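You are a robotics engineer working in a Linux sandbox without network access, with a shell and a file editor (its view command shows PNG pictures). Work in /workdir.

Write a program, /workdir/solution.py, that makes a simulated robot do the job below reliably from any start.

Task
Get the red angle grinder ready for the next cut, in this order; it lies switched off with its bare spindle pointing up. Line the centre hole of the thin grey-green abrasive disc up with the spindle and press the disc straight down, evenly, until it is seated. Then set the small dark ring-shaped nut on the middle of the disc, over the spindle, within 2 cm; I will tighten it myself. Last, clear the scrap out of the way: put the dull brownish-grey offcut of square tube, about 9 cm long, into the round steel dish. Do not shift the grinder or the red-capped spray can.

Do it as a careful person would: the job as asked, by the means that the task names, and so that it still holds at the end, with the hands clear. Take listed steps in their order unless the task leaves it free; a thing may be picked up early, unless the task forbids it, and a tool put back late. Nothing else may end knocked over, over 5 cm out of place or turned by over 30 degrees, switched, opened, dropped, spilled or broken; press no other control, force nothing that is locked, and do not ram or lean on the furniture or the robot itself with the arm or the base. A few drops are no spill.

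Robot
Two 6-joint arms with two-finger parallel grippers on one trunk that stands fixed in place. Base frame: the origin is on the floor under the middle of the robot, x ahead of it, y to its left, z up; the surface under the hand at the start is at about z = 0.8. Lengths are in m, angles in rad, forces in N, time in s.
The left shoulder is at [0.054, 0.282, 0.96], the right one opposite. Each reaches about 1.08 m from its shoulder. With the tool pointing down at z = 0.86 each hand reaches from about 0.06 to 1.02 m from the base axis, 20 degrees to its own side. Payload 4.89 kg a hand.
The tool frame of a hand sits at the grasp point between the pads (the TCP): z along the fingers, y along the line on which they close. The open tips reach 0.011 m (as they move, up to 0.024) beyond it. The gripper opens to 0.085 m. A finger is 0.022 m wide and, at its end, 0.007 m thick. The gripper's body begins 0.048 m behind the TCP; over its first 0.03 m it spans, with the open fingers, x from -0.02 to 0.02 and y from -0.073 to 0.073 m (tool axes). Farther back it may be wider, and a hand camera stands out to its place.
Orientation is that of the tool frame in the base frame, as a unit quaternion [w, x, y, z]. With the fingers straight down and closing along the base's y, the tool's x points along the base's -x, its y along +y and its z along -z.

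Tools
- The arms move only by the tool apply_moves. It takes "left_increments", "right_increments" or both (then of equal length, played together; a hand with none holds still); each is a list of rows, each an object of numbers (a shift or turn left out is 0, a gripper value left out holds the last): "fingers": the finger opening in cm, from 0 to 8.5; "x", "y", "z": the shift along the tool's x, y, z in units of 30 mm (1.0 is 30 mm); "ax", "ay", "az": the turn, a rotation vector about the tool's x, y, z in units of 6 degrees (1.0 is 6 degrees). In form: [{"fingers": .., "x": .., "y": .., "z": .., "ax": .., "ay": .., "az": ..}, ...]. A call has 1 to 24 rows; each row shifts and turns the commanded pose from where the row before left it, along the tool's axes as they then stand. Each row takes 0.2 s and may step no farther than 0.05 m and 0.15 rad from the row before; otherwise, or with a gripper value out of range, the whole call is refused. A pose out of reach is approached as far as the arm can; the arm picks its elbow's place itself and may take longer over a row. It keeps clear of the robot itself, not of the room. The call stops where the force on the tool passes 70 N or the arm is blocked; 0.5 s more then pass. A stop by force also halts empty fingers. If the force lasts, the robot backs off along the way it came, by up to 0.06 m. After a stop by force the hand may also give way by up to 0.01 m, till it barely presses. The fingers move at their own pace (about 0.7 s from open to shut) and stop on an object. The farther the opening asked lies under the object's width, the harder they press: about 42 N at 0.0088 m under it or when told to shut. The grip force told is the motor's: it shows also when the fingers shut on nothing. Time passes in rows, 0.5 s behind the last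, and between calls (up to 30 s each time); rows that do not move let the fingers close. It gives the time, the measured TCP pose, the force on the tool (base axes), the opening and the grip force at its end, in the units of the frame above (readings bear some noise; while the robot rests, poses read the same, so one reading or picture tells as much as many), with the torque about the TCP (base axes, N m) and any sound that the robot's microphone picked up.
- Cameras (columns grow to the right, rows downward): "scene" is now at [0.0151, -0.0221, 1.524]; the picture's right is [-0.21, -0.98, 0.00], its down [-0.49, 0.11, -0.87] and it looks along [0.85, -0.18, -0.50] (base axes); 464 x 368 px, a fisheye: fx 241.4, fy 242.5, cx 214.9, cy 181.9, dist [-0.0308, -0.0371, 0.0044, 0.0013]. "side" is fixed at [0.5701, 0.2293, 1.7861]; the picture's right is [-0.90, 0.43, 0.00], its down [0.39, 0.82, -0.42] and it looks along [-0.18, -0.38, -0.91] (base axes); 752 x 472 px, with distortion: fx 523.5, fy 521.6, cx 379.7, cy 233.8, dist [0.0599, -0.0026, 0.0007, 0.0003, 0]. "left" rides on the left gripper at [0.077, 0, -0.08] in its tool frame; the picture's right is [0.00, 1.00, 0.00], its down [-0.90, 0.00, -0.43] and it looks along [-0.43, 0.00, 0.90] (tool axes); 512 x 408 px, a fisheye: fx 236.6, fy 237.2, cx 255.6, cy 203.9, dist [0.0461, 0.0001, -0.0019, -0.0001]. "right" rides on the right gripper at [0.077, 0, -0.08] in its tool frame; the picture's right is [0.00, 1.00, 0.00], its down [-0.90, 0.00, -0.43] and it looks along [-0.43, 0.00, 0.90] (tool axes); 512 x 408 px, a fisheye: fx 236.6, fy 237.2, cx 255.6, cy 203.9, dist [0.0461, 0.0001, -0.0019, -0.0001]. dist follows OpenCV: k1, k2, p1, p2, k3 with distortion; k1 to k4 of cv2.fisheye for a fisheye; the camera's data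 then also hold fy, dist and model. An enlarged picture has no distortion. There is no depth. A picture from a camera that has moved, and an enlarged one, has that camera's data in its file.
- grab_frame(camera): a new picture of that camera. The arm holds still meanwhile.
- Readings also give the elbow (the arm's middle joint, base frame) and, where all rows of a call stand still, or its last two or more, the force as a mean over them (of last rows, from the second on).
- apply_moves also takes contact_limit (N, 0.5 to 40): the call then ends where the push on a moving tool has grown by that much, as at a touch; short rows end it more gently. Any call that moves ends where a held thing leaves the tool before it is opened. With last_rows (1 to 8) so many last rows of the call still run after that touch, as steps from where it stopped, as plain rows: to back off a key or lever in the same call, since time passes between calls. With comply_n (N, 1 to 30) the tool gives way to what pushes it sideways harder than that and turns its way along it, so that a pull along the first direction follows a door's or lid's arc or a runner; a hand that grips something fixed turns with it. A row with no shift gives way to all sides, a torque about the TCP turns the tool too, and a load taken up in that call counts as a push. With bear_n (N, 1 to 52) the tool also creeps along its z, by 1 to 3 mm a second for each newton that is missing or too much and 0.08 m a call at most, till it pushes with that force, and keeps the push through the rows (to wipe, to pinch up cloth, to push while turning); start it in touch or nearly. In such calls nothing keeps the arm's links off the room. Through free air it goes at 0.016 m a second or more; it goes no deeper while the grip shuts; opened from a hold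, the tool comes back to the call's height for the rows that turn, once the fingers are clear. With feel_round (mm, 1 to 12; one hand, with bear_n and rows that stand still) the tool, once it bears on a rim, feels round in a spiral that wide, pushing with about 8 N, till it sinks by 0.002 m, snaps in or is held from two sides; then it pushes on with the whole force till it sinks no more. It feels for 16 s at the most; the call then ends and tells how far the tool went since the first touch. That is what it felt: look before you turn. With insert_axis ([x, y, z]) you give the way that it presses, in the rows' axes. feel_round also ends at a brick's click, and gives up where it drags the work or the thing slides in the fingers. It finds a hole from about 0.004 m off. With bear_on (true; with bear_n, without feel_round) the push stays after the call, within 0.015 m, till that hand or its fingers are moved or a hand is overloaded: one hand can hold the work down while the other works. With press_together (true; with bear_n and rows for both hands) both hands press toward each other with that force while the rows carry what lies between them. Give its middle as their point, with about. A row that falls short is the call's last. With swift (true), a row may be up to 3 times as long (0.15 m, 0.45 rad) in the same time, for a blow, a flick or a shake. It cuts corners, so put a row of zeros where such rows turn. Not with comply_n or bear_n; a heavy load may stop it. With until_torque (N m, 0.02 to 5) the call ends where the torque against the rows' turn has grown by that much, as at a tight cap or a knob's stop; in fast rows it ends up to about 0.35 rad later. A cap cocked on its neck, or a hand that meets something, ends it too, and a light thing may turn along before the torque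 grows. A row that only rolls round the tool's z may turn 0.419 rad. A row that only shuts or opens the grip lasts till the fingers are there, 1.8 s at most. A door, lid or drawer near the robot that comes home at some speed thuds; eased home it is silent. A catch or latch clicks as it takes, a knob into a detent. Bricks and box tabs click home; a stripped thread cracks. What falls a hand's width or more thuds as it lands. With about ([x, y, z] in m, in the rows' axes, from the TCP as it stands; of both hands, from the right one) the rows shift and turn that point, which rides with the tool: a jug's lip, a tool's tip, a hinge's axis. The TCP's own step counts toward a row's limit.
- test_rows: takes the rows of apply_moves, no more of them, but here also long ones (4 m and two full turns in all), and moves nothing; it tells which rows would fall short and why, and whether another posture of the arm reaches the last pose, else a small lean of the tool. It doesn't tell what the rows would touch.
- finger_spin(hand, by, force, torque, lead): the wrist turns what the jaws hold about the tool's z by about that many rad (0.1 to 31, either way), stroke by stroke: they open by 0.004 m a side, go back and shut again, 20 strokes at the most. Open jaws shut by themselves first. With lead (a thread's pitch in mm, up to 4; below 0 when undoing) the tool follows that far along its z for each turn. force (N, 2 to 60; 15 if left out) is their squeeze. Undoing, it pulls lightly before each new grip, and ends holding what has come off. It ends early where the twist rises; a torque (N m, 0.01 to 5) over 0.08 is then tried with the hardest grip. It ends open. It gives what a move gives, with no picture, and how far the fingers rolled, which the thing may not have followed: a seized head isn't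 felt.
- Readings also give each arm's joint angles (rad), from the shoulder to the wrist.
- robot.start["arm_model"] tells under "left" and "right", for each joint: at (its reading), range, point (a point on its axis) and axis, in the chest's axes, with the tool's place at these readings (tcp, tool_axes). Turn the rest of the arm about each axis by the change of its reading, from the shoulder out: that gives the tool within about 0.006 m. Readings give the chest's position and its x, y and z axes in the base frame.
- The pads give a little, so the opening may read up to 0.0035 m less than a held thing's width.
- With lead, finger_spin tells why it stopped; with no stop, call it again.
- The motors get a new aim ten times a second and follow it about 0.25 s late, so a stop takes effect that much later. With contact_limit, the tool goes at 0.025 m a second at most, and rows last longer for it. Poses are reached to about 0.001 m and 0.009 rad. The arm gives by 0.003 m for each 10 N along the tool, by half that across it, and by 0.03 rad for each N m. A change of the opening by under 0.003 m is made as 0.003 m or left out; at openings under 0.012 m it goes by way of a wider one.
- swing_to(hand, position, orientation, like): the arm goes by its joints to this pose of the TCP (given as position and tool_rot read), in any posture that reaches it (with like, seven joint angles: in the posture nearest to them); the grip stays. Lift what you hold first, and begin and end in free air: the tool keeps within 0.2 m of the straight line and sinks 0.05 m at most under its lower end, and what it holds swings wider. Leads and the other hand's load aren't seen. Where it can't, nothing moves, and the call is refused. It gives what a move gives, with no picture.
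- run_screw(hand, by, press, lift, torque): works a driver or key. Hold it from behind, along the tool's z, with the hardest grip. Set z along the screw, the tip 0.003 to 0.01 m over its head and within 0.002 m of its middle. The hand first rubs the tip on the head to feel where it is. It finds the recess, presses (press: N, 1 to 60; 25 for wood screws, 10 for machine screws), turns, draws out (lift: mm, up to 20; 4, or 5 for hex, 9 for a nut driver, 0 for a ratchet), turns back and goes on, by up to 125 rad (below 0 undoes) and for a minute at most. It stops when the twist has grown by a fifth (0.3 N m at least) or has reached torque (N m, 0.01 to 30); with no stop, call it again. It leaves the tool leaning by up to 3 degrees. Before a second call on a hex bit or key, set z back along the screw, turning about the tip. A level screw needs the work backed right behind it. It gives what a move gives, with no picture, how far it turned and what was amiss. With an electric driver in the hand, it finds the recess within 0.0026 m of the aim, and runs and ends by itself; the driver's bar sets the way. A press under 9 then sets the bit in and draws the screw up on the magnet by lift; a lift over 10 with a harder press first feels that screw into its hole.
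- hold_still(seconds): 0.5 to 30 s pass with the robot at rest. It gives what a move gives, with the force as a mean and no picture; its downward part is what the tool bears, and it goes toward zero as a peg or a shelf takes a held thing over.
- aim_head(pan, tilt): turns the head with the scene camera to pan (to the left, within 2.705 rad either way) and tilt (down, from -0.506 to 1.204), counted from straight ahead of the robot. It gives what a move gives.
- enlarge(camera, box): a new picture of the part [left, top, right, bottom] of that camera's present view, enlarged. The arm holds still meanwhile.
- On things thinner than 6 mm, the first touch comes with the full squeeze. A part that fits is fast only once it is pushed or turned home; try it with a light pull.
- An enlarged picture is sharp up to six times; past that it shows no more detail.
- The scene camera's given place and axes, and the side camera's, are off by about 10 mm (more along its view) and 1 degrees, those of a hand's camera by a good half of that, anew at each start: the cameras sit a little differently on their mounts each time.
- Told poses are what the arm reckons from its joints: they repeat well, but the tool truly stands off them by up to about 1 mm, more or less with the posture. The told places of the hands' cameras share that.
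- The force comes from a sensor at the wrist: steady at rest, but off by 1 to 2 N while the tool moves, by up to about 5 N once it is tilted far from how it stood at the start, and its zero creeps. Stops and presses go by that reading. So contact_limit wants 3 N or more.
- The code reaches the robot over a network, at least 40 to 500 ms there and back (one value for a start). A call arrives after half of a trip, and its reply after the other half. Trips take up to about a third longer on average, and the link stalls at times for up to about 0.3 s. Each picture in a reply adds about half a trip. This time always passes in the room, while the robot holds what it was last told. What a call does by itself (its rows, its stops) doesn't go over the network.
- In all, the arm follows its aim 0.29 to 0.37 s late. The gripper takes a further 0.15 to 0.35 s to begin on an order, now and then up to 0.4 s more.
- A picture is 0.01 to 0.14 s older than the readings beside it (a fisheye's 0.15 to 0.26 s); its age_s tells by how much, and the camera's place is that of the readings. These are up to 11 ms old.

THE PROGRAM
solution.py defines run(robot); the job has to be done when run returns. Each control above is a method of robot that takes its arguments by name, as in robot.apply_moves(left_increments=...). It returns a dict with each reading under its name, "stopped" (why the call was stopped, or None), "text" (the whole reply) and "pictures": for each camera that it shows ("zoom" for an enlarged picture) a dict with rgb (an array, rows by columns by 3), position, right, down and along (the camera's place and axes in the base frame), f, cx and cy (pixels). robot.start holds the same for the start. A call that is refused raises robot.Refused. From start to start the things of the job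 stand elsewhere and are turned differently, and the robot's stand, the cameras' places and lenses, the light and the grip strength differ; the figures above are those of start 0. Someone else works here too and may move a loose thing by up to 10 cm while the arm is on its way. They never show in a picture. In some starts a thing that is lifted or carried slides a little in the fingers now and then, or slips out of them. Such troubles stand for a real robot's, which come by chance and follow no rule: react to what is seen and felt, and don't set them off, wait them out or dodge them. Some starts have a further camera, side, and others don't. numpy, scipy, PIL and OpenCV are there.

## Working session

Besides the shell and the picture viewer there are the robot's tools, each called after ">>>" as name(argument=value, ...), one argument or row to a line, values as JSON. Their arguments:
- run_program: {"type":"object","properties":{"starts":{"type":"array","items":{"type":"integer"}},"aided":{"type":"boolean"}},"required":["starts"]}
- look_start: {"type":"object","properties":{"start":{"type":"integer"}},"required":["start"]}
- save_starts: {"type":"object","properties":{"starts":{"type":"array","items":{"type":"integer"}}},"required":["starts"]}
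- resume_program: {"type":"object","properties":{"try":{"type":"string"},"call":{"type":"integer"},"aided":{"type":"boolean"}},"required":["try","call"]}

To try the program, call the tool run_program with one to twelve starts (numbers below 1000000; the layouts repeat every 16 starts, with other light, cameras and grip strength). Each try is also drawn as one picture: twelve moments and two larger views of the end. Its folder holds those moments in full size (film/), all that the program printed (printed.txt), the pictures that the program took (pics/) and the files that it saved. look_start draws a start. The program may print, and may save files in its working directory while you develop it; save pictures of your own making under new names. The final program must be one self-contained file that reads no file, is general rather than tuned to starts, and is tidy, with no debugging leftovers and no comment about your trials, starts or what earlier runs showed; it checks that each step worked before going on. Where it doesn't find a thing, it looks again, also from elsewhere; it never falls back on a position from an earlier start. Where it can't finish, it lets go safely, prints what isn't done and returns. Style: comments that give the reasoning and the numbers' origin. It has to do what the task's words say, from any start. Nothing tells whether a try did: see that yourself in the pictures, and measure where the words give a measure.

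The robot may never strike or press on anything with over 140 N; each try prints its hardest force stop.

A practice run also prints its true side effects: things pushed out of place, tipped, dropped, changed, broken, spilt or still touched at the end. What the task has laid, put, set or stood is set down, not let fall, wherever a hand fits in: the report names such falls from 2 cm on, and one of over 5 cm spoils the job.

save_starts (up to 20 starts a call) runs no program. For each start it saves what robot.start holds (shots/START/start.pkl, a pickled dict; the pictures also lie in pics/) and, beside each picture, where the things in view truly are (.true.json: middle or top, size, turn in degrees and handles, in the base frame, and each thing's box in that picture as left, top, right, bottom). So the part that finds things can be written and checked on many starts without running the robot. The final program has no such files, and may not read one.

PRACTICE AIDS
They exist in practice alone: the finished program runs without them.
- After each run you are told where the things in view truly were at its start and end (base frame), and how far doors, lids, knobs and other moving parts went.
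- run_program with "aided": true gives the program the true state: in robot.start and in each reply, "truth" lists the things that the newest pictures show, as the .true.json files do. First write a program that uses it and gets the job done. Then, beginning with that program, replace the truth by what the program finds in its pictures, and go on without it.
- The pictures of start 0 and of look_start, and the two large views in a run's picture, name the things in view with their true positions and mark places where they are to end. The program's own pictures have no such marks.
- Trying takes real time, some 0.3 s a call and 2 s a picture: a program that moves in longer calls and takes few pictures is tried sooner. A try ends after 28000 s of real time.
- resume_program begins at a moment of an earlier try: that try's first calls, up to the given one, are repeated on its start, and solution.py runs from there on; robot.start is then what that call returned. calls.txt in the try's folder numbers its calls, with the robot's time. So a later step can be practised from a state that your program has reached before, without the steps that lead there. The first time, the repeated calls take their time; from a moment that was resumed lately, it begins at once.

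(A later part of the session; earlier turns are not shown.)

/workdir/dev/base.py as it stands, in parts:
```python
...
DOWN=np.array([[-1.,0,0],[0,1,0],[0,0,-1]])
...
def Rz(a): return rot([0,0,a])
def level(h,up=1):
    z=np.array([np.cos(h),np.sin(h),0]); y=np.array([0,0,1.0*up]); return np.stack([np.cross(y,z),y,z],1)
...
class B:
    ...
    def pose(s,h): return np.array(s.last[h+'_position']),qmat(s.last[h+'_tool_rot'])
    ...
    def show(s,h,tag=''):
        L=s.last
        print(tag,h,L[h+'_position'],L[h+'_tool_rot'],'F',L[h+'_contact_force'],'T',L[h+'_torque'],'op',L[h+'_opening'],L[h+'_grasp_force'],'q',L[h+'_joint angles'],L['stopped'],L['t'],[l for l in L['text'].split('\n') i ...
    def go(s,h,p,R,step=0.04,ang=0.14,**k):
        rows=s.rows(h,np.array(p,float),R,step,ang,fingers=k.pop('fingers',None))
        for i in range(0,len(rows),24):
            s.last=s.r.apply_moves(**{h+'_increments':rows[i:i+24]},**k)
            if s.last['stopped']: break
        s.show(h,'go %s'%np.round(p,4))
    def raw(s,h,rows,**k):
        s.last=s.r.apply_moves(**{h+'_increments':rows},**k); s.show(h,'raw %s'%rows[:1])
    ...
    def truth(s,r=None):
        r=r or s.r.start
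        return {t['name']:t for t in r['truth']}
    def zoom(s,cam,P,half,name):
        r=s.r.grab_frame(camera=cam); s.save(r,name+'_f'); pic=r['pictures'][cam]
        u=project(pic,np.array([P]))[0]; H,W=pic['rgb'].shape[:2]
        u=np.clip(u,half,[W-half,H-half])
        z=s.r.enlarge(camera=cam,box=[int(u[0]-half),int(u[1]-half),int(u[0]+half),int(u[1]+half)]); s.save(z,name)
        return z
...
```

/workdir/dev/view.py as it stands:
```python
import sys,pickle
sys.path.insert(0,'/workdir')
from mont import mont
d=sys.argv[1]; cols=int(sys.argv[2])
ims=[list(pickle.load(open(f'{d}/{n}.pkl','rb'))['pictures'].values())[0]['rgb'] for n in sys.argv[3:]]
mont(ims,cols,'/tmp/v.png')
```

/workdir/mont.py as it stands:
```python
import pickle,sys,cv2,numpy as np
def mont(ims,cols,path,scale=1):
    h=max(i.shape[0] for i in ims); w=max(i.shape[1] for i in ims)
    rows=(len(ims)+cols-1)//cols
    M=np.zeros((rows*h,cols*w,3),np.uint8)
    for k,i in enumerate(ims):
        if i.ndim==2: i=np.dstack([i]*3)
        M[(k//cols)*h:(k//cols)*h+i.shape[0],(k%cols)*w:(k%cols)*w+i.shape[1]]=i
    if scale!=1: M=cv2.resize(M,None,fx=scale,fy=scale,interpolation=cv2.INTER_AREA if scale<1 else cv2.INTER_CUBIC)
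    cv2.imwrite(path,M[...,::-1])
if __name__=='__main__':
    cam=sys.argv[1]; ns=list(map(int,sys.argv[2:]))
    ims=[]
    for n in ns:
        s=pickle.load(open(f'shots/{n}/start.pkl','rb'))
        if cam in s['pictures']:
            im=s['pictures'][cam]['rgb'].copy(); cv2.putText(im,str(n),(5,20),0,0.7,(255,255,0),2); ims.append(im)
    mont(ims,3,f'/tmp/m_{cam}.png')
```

View /tmp/v.png

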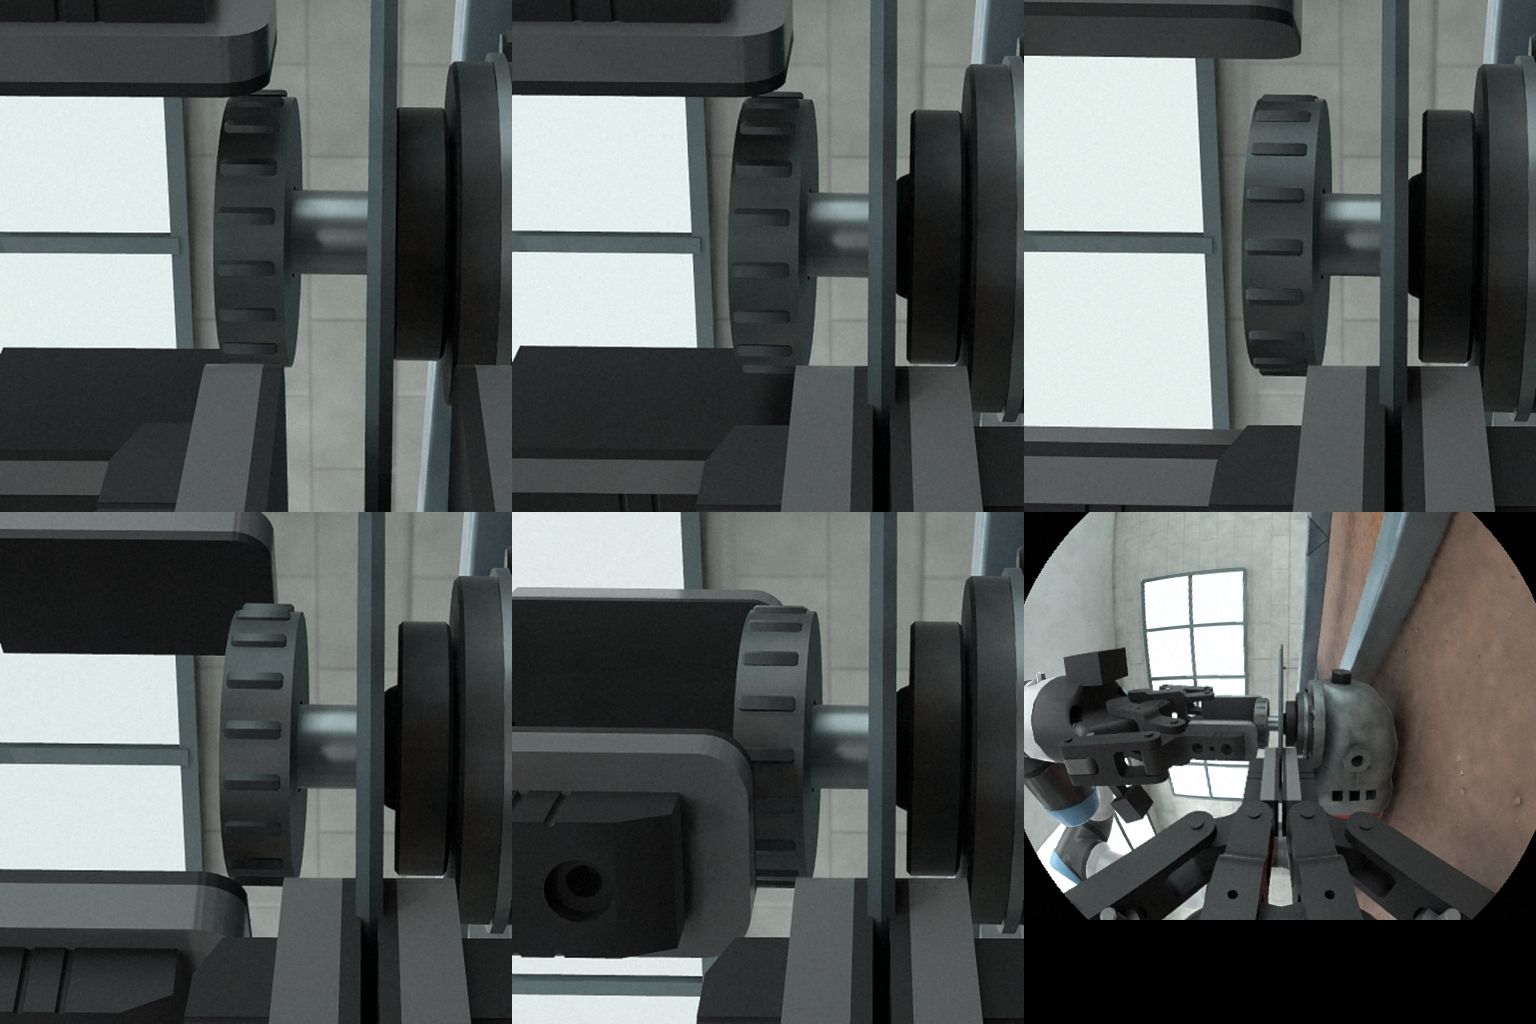

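```bash
cd /workdir/dev && cat > e8.py <<'E'
def tr(b,r,names=('grinder spindle','knurled flange nut','spare abrasive disc')):
    T=b.truth(r)
    for n in names:
        if n in T: print('   TRUE',{k:v for k,v in T[n].items() if k in('name','centre','tilt','yaw','foot_top_z','axis','now')})
def run(robot):
    b=B(robot); sp=np.array([0.492,0.1748,0.875])
    b.last=robot.hold_still(seconds=0.5)
    b.raw('left',[{'fingers':4.4}])
    b.go('left',[0.492,0.175,0.93],DOWN)
    R0=Rz(np.radians(140))@DOWN
    b.go('left',[0.492,0.175,0.93],R0)
    b.go('left',[0.492,0.175,0.93],R0)
    b.go('left',[0.492,0.175,0.9125],R0)
    R=level(np.radians(85),-1)
    c=np.array([0.492,0.175,0.8805])
    b.go('right',c-0.11*R[:,2],R,fingers=0)
    b.go('right',c-0.09*R[:,2],R)
    b.go('right',c-0.074*R[:,2],R,step=0.002)
    z=b.zoom('right',sp+[0,0,0.015],45,'a');tr(b,z)
    for i in range(9):
        b.raw('left',[{'fingers':2.8}])
        b.raw('left',[{'az':3.5,'z':1.5*21/360/30}]*14,until_torque=0.15)
        b.show('right')
        b.raw('left',[{'fingers':4.0}])
        p,_=b.pose('left')
        n=int(round((2.69-b.last['left_joint angles'][6])/np.radians(21)))
        b.raw('left',[{'az':-3.5}]*max(n,1))
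        z=b.zoom('right',sp+[0,0,0.015],45,'c%d'%i);tr(b,z)
E
cat base.py e8.py > ../solution.py
```

```text
(no output)
```

>>> resume_program(
  try="007_start0",
  call=104,
  aided=true,
)

```text
start 0: the program ran to its end; ended at 207 s after 65 calls; force stops 0; side effects: disc is still touched; picture: runs/010_start0/film.png
truly, at the start (base frame, m): grinder spindle middle [0.492, 0.175, 0.875], turned to -0.0 degrees (shut 0.0, open 360.0); knurled flange nut middle [0.55, 0.04, 0.804], turned 90.0 degrees; spare abrasive disc middle [0.67, -0.1, 1.0], turned 90.0 degrees; dull tube offcut middle [0.4, -0.014, 0.81], turned 90.0 degrees; steel parts dish middle [0.371, -0.288, 0.821], turned -87.0 degrees; lid middle [0.67, -0.1, 0.973], turned 90.0 degrees; marked wedge middle [0.665, 0.319, 0.838], turned 152.0 degrees; spindle lock button middle [0.524, 0.173, 0.842], slid to -0.0 (shut 0.0, open 0.004); welded chair frame middle [0.726, 0.276, 0.813], turned 138.0 degrees; tape measure middle [0.521, -0.218, 0.818], turned 113.0 degrees; spray can middle [0.67, -0.1, 0.889], turned 90.0 degrees; tape hook middle [0.568, -0.244, 0.818], slid to -0.0 (shut 0.0, open 1.0); grinder switch middle [0.394, 0.213, 0.83], slid to 0.0 (shut 0.0, open 0.013); angle grinder middle [0.371, 0.181, 0.834], turned -3.0 degrees; earth clamp middle [0.727, -0.385, 0.909], turned 96.0 degrees; earth clamp lever middle [0.733, -0.433, 0.926], turned to -0.3 degrees (shut -4.0, open 36.0)
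truly, at the end (base frame, m): grinder spindle middle [0.492, 0.173, 0.875], turned to -1930.1 degrees (shut 0.0, open 360.0); knurled flange nut middle [0.492, 0.173, 0.888], turned -29.0 degrees; spare abrasive disc middle [0.492, 0.173, 0.877], turned -159.0 degrees; dull tube offcut middle [0.4, -0.014, 0.81], turned 90.0 degrees; steel parts dish middle [0.371, -0.288, 0.821], turned -87.0 degrees; spindle lock button middle [0.524, 0.173, 0.842], slid to -0.0 (shut 0.0, open 0.004); angle grinder middle [0.371, 0.18, 0.834], turned -2.0 degrees; grinder switch middle [0.394, 0.212, 0.832], slid to 0.0 (shut 0.0, open 0.013); wrist strap middle [0.494, -0.106, 0.803]; marked wedge middle [0.665, 0.319, 0.838], turned 152.0 degrees; spray can middle [0.67, -0.1, 0.889], turned 90.0 degrees; lid middle [0.67, -0.1, 0.973], turned 90.0 degrees; welded chair frame middle [0.726, 0.276, 0.813], turned 138.0 degrees; mains switch middle [0.272, 0.04, 0.655], turned to 90.0 degrees (shut 0.0, open 90.0); tape measure middle [0.521, -0.218, 0.818], turned 113.0 degrees; grinder plug middle [0.27, -0.07, 0.655], turned -90.0 degrees
truly, parts that move: grinder spindle turns from 0 (shut) to 360 (open) degrees: -0 at the start, -1932.5 to 0.1 on the way, -1930.1 at the end; spindle lock button slides from 0 (shut) to 4 (open) mm: -0 at the start, -0 to -0 on the way, -0 at the end; tape hook slides from 0 (shut) to 1000 (open) mm: -0 at the start, -0 to -0 on the way, -0 at the end; grinder switch slides from 0 (shut) to 13 (open) mm: 0 at the start, 0 to 0 on the way, 0 at the end; earth clamp lever turns from -4 (shut) to 36 (open) degrees: -0.3 at the start, -0.3 to -0.3 on the way, -0.3 at the end; mains switch turns from 0 (shut) to 90 (open) degrees: 90 at the start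, 90 to 90 on the way, 90 at the end
024] [-0.003, 0.975, 0.221, 0.002] F [3.6, -0.9, 2.0] T [-0.03, 0.08, 0.08] op 0.0316 20.1 q [0.246, 0.157, 0.0, 2.059, 2.217, 1.578, -2.45] None 190.2 []
 right [0.4854, 0.1017, 0.8816] [0.708, -0.705, 0.031, -0.032] F [4.3, 2.4, 3.6] T [0.02, 0.02, 0.73] op 0.0 33.7 q [0.332, 0.63, 0.0, 1.911, 0.984, -0.421, 1.583] None 190.2 []
raw [{'fingers': 4.0}] left [0.4928, 0.1744, 0.9026] [-0.004, 0.976, 0.22, 0.002] F [-0.3, 0.3, 0.6] T [-0.12, 0.0, 0.01] op 0.0403 0.2 q [0.248, 0.157, 0.0, 2.058, 2.213, 1.58, -2.45] None 191.9 []
raw [{'az': -3.5}] left [0.4925, 0.1751, 0.9022] [-0.002, 0.939, -0.343, 0.002] F [-0.4, 0.5, 2.7] T [-0.06, -0.05, 0.01] op 0.0403 0.8 q [0.244, 0.154, 0.0, 2.063, 2.222, 1.574, 2.684] None 195.4 []
   TRUE {'name': 'grinder spindle', 'centre': [0.492, 0.173, 0.875], 'axis': [0.0, -0.03, 1.0], 'now': -1928.4}
   TRUE {'name': 'knurled flange nut', 'centre': [0.492, 0.173, 0.889], 'yaw': -97.0, 'tilt': 2, 'foot_top_z': [0.885, 0.894]}
   TRUE {'name': 'spare abrasive disc', 'centre': [0.492, 0.173, 0.878], 'yaw': -159.0, 'tilt': 3, 'foot_top_z': [0.874, 0.882]}
raw [{'fingers': 2.8}] left [0.4916, 0.1748, 0.9031] [-0.002, 0.939, -0.344, 0.0] F [-3.5, -1.3, 3.7] T [-0.07, 0.02, -0.01] op 0.0313 20.1 q [0.244, 0.154, 0.0, 2.061, 2.217, 1.574, 2.683] None 197.3 []
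raw [{'az': 3.5, 'z': 0.0029166666666666664}] left [0.4916, 0.1746, 0.9019] [-0.003, 0.976, 0.22, 0.002] F [-2.9, -0.5, 3.6] T [0.03, 0.06, 0.04] op 0.0313 19.4 q [0.246, 0.155, 0.0, 2.063, 2.218, 1.578, -2.452] None 201.2 ['heard: snap']
 right [0.4851, 0.1019, 0.8817] [0.708, -0.705, 0.031, -0.032] F [4.1, 3.2, 4.5] T [0.0, 0.03, 0.74] op 0.0 33.7 q [0.332, 0.63, 0.0, 1.911, 0.984, -0.421, 1.583] None 201.2 ['heard: snap']
raw [{'fingers': 4.0}] left [0.4916, 0.1743, 0.9019] [-0.004, 0.976, 0.217, 0.003] F [-0.3, 0.6, 0.4] T [-0.09, -0.04, 0.01] op 0.0403 0.0 q [0.25, 0.155, 0.0, 2.061, 2.218, 1.581, -2.454] None 202.7 []
raw [{'az': -3.5}] left [0.4922, 0.1751, 0.9008] [-0.003, 0.939, -0.344, 0.0] F [-0.1, 0.5, 0.6] T [-0.07, -0.03, 0.0] op 0.0403 0.3 q [0.244, 0.155, 0.0, 2.065, 2.222, 1.576, 2.684] None 206.2 []
   TRUE {'name': 'grinder spindle', 'centre': [0.492, 0.173, 0.875], 'axis': [0.0, -0.03, 1.0], 'now': -1930.1}
   TRUE {'name': 'knurled flange nut', 'centre': [0.492, 0.173, 0.888], 'yaw': -29.0, 'tilt': 2, 'foot_top_z': [0.884, 0.892]}
   TRUE {'name': 'spare abrasive disc', 'centre': [0.492, 0.173, 0.877], 'yaw': -159.0, 'tilt': 2, 'foot_top_z': [0.874, 0.88]}
```

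```bash
cd /workdir/dev; cat ../runs/010_start0/printed.txt | grep -v fingers | cut -c1-400; python3 view.py ../runs/010_start0 4 a c0 c2 c4 c5 c6 c7 c8
```

```text
go [0.492 0.175 0.93 ] left [0.4915, 0.1747, 0.9306] [0.0, 0.0, 1.0, -0.002] F [-0.3, -0.3, 0.1] T [0.04, -0.06, 0.0] op 0.0443 0.0 q [0.241, 0.11, 0.0, 2.026, 2.138, 1.567, 0.243] None 103.0 []
go [0.492 0.175 0.93 ] left [0.4923, 0.1748, 0.9304] [0.0, 0.94, -0.34, -0.002] F [-0.4, 0.4, -0.1] T [-0.06, -0.04, 0.0] op 0.0443 0.0 q [0.243, 0.113, 0.0, 2.019, 2.129, 1.571, 2.69] None 107.3 []
go [0.492 0.175 0.93 ] left [0.4914, 0.175, 0.9294] [0.0, 0.94, -0.341, -0.002] F [-0.1, 0.2, -0.1] T [-0.03, 0.0, 0.0] op 0.0443 0.0 q [0.243, 0.113, 0.0, 2.025, 2.133, 1.571, 2.688] None 108.2 []
go [0.492  0.175  0.9125] left [0.4931, 0.1757, 0.9132] [0.0, 0.939, -0.345, 0.002] F [0.3, 0.3, 0.2] T [-0.04, 0.04, 0.01] op 0.0443 0.1 q [0.241, 0.136, 0.0, 2.049, 2.19, 1.571, 2.677] None 109.3 []
go [0.4824 0.0654 0.8805] right [0.4827, 0.0651, 0.8806] [-0.705, 0.708, -0.03, 0.03] F [5.1, 2.7, 0.5] T [-0.05, 0.02, 0.68] op 0.0 33.8 q [0.257, 0.599, 0.0, 1.97, 0.988, -0.342, 1.56] None 110.8 []
go [0.4842 0.0853 0.8805] right [0.4841, 0.0855, 0.8808] [0.708, -0.705, 0.031, -0.032] F [5.1, 2.6, 0.6] T [-0.08, 0.01, 0.68] op 0.0 33.9 q [0.298, 0.616, 0.0, 1.943, 0.998, -0.389, 1.581] None 111.7 []
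go [0.4856 0.1013 0.8805] right [0.4857, 0.1015, 0.8805] [0.708, -0.705, 0.032, -0.032] F [4.7, 1.5, 0.6] T [-0.08, 0.03, 0.64] op 0.0 33.5 q [0.332, 0.632, 0.0, 1.909, 0.977, -0.422, 1.578] None 114.0 []
   TRUE {'name': 'grinder spindle', 'centre': [0.492, 0.176, 0.875], 'axis': [0.0, 0.02, 1.0], 'now': -0.3}
   TRUE {'name': 'knurled flange nut', 'centre': [0.492, 0.177, 0.891], 'yaw': 79.0, 'tilt': 1, 'foot_top_z': [0.887, 0.895]}
   TRUE {'name': 'spare abrasive disc', 'centre': [0.492, 0.176, 0.877], 'yaw': 140.0, 'tilt': 1, 'foot_top_z': [0.874, 0.879]}
raw [{'az': 3.5, 'z': 0.0029166666666666664}] left [0.4927, 0.1759, 0.9128] [-0.001, 0.975, 0.222, 0.003] F [0.3, 1.8, 3.0] T [-0.03, -0.01, 0.0] op 0.0316 20.0 q [0.244, 0.138, 0.0, 2.049, 2.19, 1.576, -2.45] None 119.2 []
 right [0.4854, 0.1012, 0.8808] [0.708, -0.705, 0.032, -0.032] F [4.7, 0.6, 1.1] T [-0.05, 0.01, 0.65] op 0.0 33.8 q [0.33, 0.63, 0.0, 1.911, 0.979, -0.421, 1.578] None 119.2 []
raw [{'az': -3.5}] left [0.4929, 0.1752, 0.9116] [-0.002, 0.939, -0.344, 0.0] F [-0.3, 0.6, -0.1] T [-0.09, -0.03, 0.01] op 0.0409 0.1 q [0.244, 0.141, 0.0, 2.049, 2.19, 1.574, 2.684] None 124.0 []
   TRUE {'name': 'grinder spindle', 'centre': [0.492, 0.176, 0.875], 'axis': [0.0, 0.02, 1.0], 'now': -177.7}
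   TRUE {'name': 'knurled flange nut', 'centre': [0.492, 0.177, 0.891], 'yaw': 146.0, 'tilt': 1, 'foot_top_z': [0.886, 0.895]}
   TRUE {'name': 'spare abrasive disc', 'centre': [0.492, 0.177, 0.877], 'yaw': 111.0, 'tilt': 1, 'foot_top_z': [0.874, 0.879]}
raw [{'az': 3.5, 'z': 0.0029166666666666664}] left [0.4929, 0.1755, 0.9115] [0.0, 0.976, 0.22, 0.002] F [-0.2, 0.4, 3.1] T [0.02, -0.07, 0.01] op 0.0316 19.6 q [0.243, 0.14, 0.0, 2.051, 2.192, 1.574, -2.456] None 128.9 []
 right [0.4855, 0.1018, 0.8806] [0.708, -0.705, 0.032, -0.032] F [5.2, 2.6, 0.6] T [-0.07, 0.02, 0.7] op 0.0 33.6 q [0.332, 0.63, 0.0, 1.911, 0.977, -0.422, 1.578] None 128.9 []
raw [{'az': -3.5}] left [0.4923, 0.1756, 0.9104] [0.0, 0.939, -0.343, 0.001] F [-0.1, 0.8, 0.2] T [-0.11, -0.01, 0.01] op 0.0409 0.0 q [0.241, 0.14, 0.0, 2.054, 2.197, 1.571, 2.683] None 133.8 []
   TRUE {'name': 'grinder spindle', 'centre': [0.492, 0.176, 0.875], 'axis': [0.0, 0.02, 1.0], 'now': -445.4}
   TRUE {'name': 'knurled flange nut', 'centre': [0.492, 0.177, 0.89], 'yaw': -145.0, 'tilt': 1, 'foot_top_z': [0.886, 0.895]}
   TRUE {'name': 'spare abrasive disc', 'centre': [0.494, 0.178, 0.878], 'yaw': 7.0, 'tilt': 6, 'foot_top_z': [0.869, 0.886]}
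raw [{'az': 3.5, 'z': 0.0029166666666666664}] left [0.4927, 0.1756, 0.9104] [0.0, 0.975, 0.221, 0.002] F [-0.7, 0.5, 4.7] T [-0.07, 0.0, 0.0] op 0.0316 20.2 q [0.243, 0.141, 0.0, 2.054, 2.197, 1.573, -2.454] None 138.9 []
 right [0.4855, 0.1017, 0.8807] [0.708, -0.705, 0.032, -0.032] F [5.6, 2.5, 0.8] T [-0.09, 0.03, 0.74] op 0.0 33.7 q [0.332, 0.63, 0.0, 1.911, 0.977, -0.422, 1.578] None 138.9 []
raw [{'az': -3.5}] left [0.4926, 0.1755, 0.9087] [-0.001, 0.939, -0.343, 0.001] F [0.0, 0.8, 0.5] T [-0.12, -0.01, -0.01] op 0.0409 0.2 q [0.243, 0.143, 0.0, 2.056, 2.201, 1.573, 2.684] None 144.1 []
   TRUE {'name': 'grinder spindle', 'centre': [0.492, 0.176, 0.875], 'axis': [0.0, 0.02, 1.0], 'now': -719.2}
   TRUE {'name': 'knurled flange nut', 'centre': [0.492, 0.177, 0.89], 'yaw': -78.0, 'tilt': 1, 'foot_top_z': [0.886, 0.894]}
   TRUE {'name': 'spare abrasive disc', 'centre': [0.495, 0.178, 0.878], 'yaw': -170.0, 'tilt': 4, 'foot_top_z': [0.872, 0.884]}
raw [{'az': 3.5, 'z': 0.0029166666666666664}] left [0.493, 0.1753, 0.9087] [-0.002, 0.976, 0.22, 0.0] F [-0.5, 0.4, 3.4] T [-0.08, -0.04, -0.01] op 0.0316 19.7 q [0.244, 0.147, 0.0, 2.051, 2.196, 1.576, -2.456] None 149.2 []
 right [0.4855, 0.1018, 0.8807] [0.708, -0.705, 0.032, -0.032] F [5.4, 2.7, 0.6] T [-0.07, 0.03, 0.71] op 0.0 33.9 q [0.332, 0.63, 0.0, 1.911, 0.977, -0.422, 1.578] None 149.2 []
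raw [{'az': -3.5}] left [0.4928, 0.1756, 0.9072] [-0.001, 0.939, -0.343, 0.002] F [0.0, 0.5, 0.0] T [-0.08, 0.0, 0.0] op 0.0409 0.0 q [0.243, 0.145, 0.0, 2.058, 2.206, 1.573, 2.684] None 153.9 []
   TRUE {'name': 'grinder spindle', 'centre': [0.492, 0.176, 0.875], 'axis': [0.0, 0.02, 1.0], 'now': -993.5}
   TRUE {'name': 'knurled flange nut', 'centre': [0.492, 0.177, 0.89], 'yaw': -11.0, 'tilt': 1, 'foot_top_z': [0.886, 0.894]}
   TRUE {'name': 'spare abrasive disc', 'centre': [0.495, 0.178, 0.878], 'yaw': 25.0, 'tilt': 5, 'foot_top_z': [0.871, 0.885]}
raw [{'az': 3.5, 'z': 0.0029166666666666664}] left [0.493, 0.1756, 0.9072] [-0.001, 0.976, 0.219, 0.003] F [-0.5, 0.7, 3.0] T [0.02, 0.04, 0.0] op 0.0316 20.2 q [0.244, 0.145, 0.0, 2.058, 2.208, 1.576, -2.456] None 159.2 []
 right [0.4855, 0.1018, 0.8807] [0.708, -0.705, 0.032, -0.032] F [5.7, 2.6, 0.6] T [-0.08, 0.03, 0.76] op 0.0 34.3 q [0.332, 0.63, 0.0, 1.911, 0.977, -0.422, 1.578] None 159.2 []
raw [{'az': -3.5}] left [0.4919, 0.1758, 0.9058] [-0.001, 0.939, -0.344, 0.001] F [-0.2, 0.8, 0.1] T [-0.12, -0.02, 0.01] op 0.0403 0.0 q [0.241, 0.147, 0.0, 2.061, 2.21, 1.573, 2.681] None 164.1 []
   TRUE {'name': 'grinder spindle', 'centre': [0.492, 0.176, 0.875], 'axis': [0.0, 0.02, 1.0], 'now': -1266.6}
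   TRUE {'name': 'knurled flange nut', 'centre': [0.492, 0.177, 0.89], 'yaw': 56.0, 'tilt': 1, 'foot_top_z': [0.886, 0.894]}
   TRUE {'name': 'spare abrasive disc', 'centre': [0.495, 0.178, 0.878], 'yaw': -148.0, 'tilt': 6, 'foot_top_z': [0.871, 0.884]}
raw [{'az': 3.5, 'z': 0.0029166666666666664}] left [0.4923, 0.1749, 0.9062] [-0.002, 0.976, 0.22, 0.0] F [-0.3, 0.2, 3.1] T [-0.05, 0.03, 0.01] op 0.0316 20.6 q [0.244, 0.148, 0.0, 2.056, 2.204, 1.574, -2.454] None 169.2 []
 right [0.4855, 0.1017, 0.8807] [0.708, -0.705, 0.032, -0.032] F [5.5, 2.7, 0.7] T [-0.08, 0.03, 0.73] op 0.0 33.5 q [0.332, 0.63, 0.0, 1.911, 0.977, -0.422, 1.578] None 169.2 []
raw [{'az': -3.5}] left [0.4924, 0.1751, 0.9048] [-0.003, 0.939, -0.344, 0.003] F [0.2, 0.7, 0.5] T [-0.1, 0.03, 0.0] op 0.0403 0.1 q [0.244, 0.148, 0.0, 2.061, 2.217, 1.576, 2.684] None 174.2 []
   TRUE {'name': 'grinder spindle', 'centre': [0.492, 0.174, 0.875], 'axis': [0.0, -0.01, 1.0], 'now': -1540.4}
   TRUE {'name': 'knurled flange nut', 'centre': [0.492, 0.174, 0.89], 'yaw': 124.0, 'tilt': 1, 'foot_top_z': [0.886, 0.894]}
   TRUE {'name': 'spare abrasive disc', 'centre': [0.494, 0.176, 0.878], 'yaw': 51.0, 'tilt': 5, 'foot_top_z': [0.872, 0.884]}
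raw [{'az': 3.5, 'z': 0.0029166666666666664}] left [0.4925, 0.175, 0.9045] [-0.002, 0.976, 0.22, 0.0] F [0.1, 0.0, 3.2] T [0.06, 0.08, 0.0] op 0.0316 19.8 q [0.243, 0.152, 0.0, 2.056, 2.204, 1.573, -2.456] None 179.5 []
 right [0.4855, 0.1017, 0.8807] [0.708, -0.705, 0.032, -0.032] F [5.3, 2.5, 0.8] T [-0.11, 0.03, 0.71] op 0.0 33.9 q [0.332, 0.63, 0.0, 1.909, 0.977, -0.422, 1.578] None 179.5 []
raw [{'az': -3.5}] left [0.4925, 0.1755, 0.903] [-0.003, 0.94, -0.342, 0.001] F [-0.2, 0.7, 0.1] T [-0.1, -0.03, 0.01] op 0.0403 0.1 q [0.244, 0.154, 0.0, 2.061, 2.218, 1.578, 2.688] None 184.3 []
   TRUE {'name': 'grinder spindle', 'centre': [0.492, 0.176, 0.875], 'axis': [0.0, 0.02, 1.0], 'now': -1815.3}
   TRUE {'name': 'knurled flange nut', 'centre': [0.492, 0.177, 0.89], 'yaw': -169.0, 'tilt': 1, 'foot_top_z': [0.886, 0.894]}
   TRUE {'name': 'spare abrasive disc', 'centre': [0.493, 0.177, 0.877], 'yaw': -113.0, 'tilt': 1, 'foot_top_z': [0.874, 0.879]}
raw [{'az': 3.5, 'z': 0.0029166666666666664}] left [0.4929, 0.1746, 0.9024] [-0.003, 0.975, 0.221, 0.002] F [3.6, -0.9, 2.0] T [-0.03, 0.08, 0.08] op 0.0316 20.1 q [0.246, 0.157, 0.0, 2.059, 2.217, 1.578, -2.45] None 190.2 []
 right [0.4854, 0.1017, 0.8816] [0.708, -0.705, 0.031, -0.032] F [4.3, 2.4, 3.6] T [0.02, 0.02, 0.73] op 0.0 33.7 q [0.332, 0.63, 0.0, 1.911, 0.984, -0.421, 1.583] None 190.2 []
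raw [{'az': -3.5}] left [0.4925, 0.1751, 0.9022] [-0.002, 0.939, -0.343, 0.002] F [-0.4, 0.5, 2.7] T [-0.06, -0.05, 0.01] op 0.0403 0.8 q [0.244, 0.154, 0.0, 2.063, 2.222, 1.574, 2.684] None 195.4 []
   TRUE {'name': 'grinder spindle', 'centre': [0.492, 0.173, 0.875], 'axis': [0.0, -0.03, 1.0], 'now': -1928.4}
   TRUE {'name': 'knurled flange nut', 'centre': [0.492, 0.173, 0.889], 'yaw': -97.0, 'tilt': 2, 'foot_top_z': [0.885, 0.894]}
   TRUE {'name': 'spare abrasive disc', 'centre': [0.492, 0.173, 0.878], 'yaw': -159.0, 'tilt': 3, 'foot_top_z': [0.874, 0.882]}
raw [{'az': 3.5, 'z': 0.0029166666666666664}] left [0.4916, 0.1746, 0.9019] [-0.003, 0.976, 0.22, 0.002] F [-2.9, -0.5, 3.6] T [0.03, 0.06, 0.04] op 0.0313 19.4 q [0.246, 0.155, 0.0, 2.063, 2.218, 1.578, -2.452] None 201.2 ['heard: snap']
 right [0.4851, 0.1019, 0.8817] [0.708, -0.705, 0.031, -0.032] F [4.1, 3.2, 4.5] T [0.0, 0.03, 0.74] op 0.0 33.7 q [0.332, 0.63, 0.0, 1.911, 0.984, -0.421, 1.583] None 201.2 ['heard: snap']
raw [{'az': -3.5}] left [0.4922, 0.1751, 0.9008] [-0.003, 0.939, -0.344, 0.0] F [-0.1, 0.5, 0.6] T [-0.07, -0.03, 0.0] op 0.0403 0.3 q [0.244, 0.155, 0.0, 2.065, 2.222, 1.576, 2.684] None 206.2 []
   TRUE {'name': 'grinder spindle', 'centre': [0.492, 0.173, 0.875], 'axis': [0.0, -0.03, 1.0], 'now': -1930.1}
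   TRUE {'name': 'knurled flange nut', 'centre': [0.492, 0.173, 0.888], 'yaw': -29.0, 'tilt': 2, 'foot_top_z': [0.884, 0.892]}
   TRUE {'name': 'spare abrasive disc', 'centre': [0.492, 0.173, 0.877], 'yaw': -159.0, 'tilt': 2, 'foot_top_z': [0.874, 0.88]}
```

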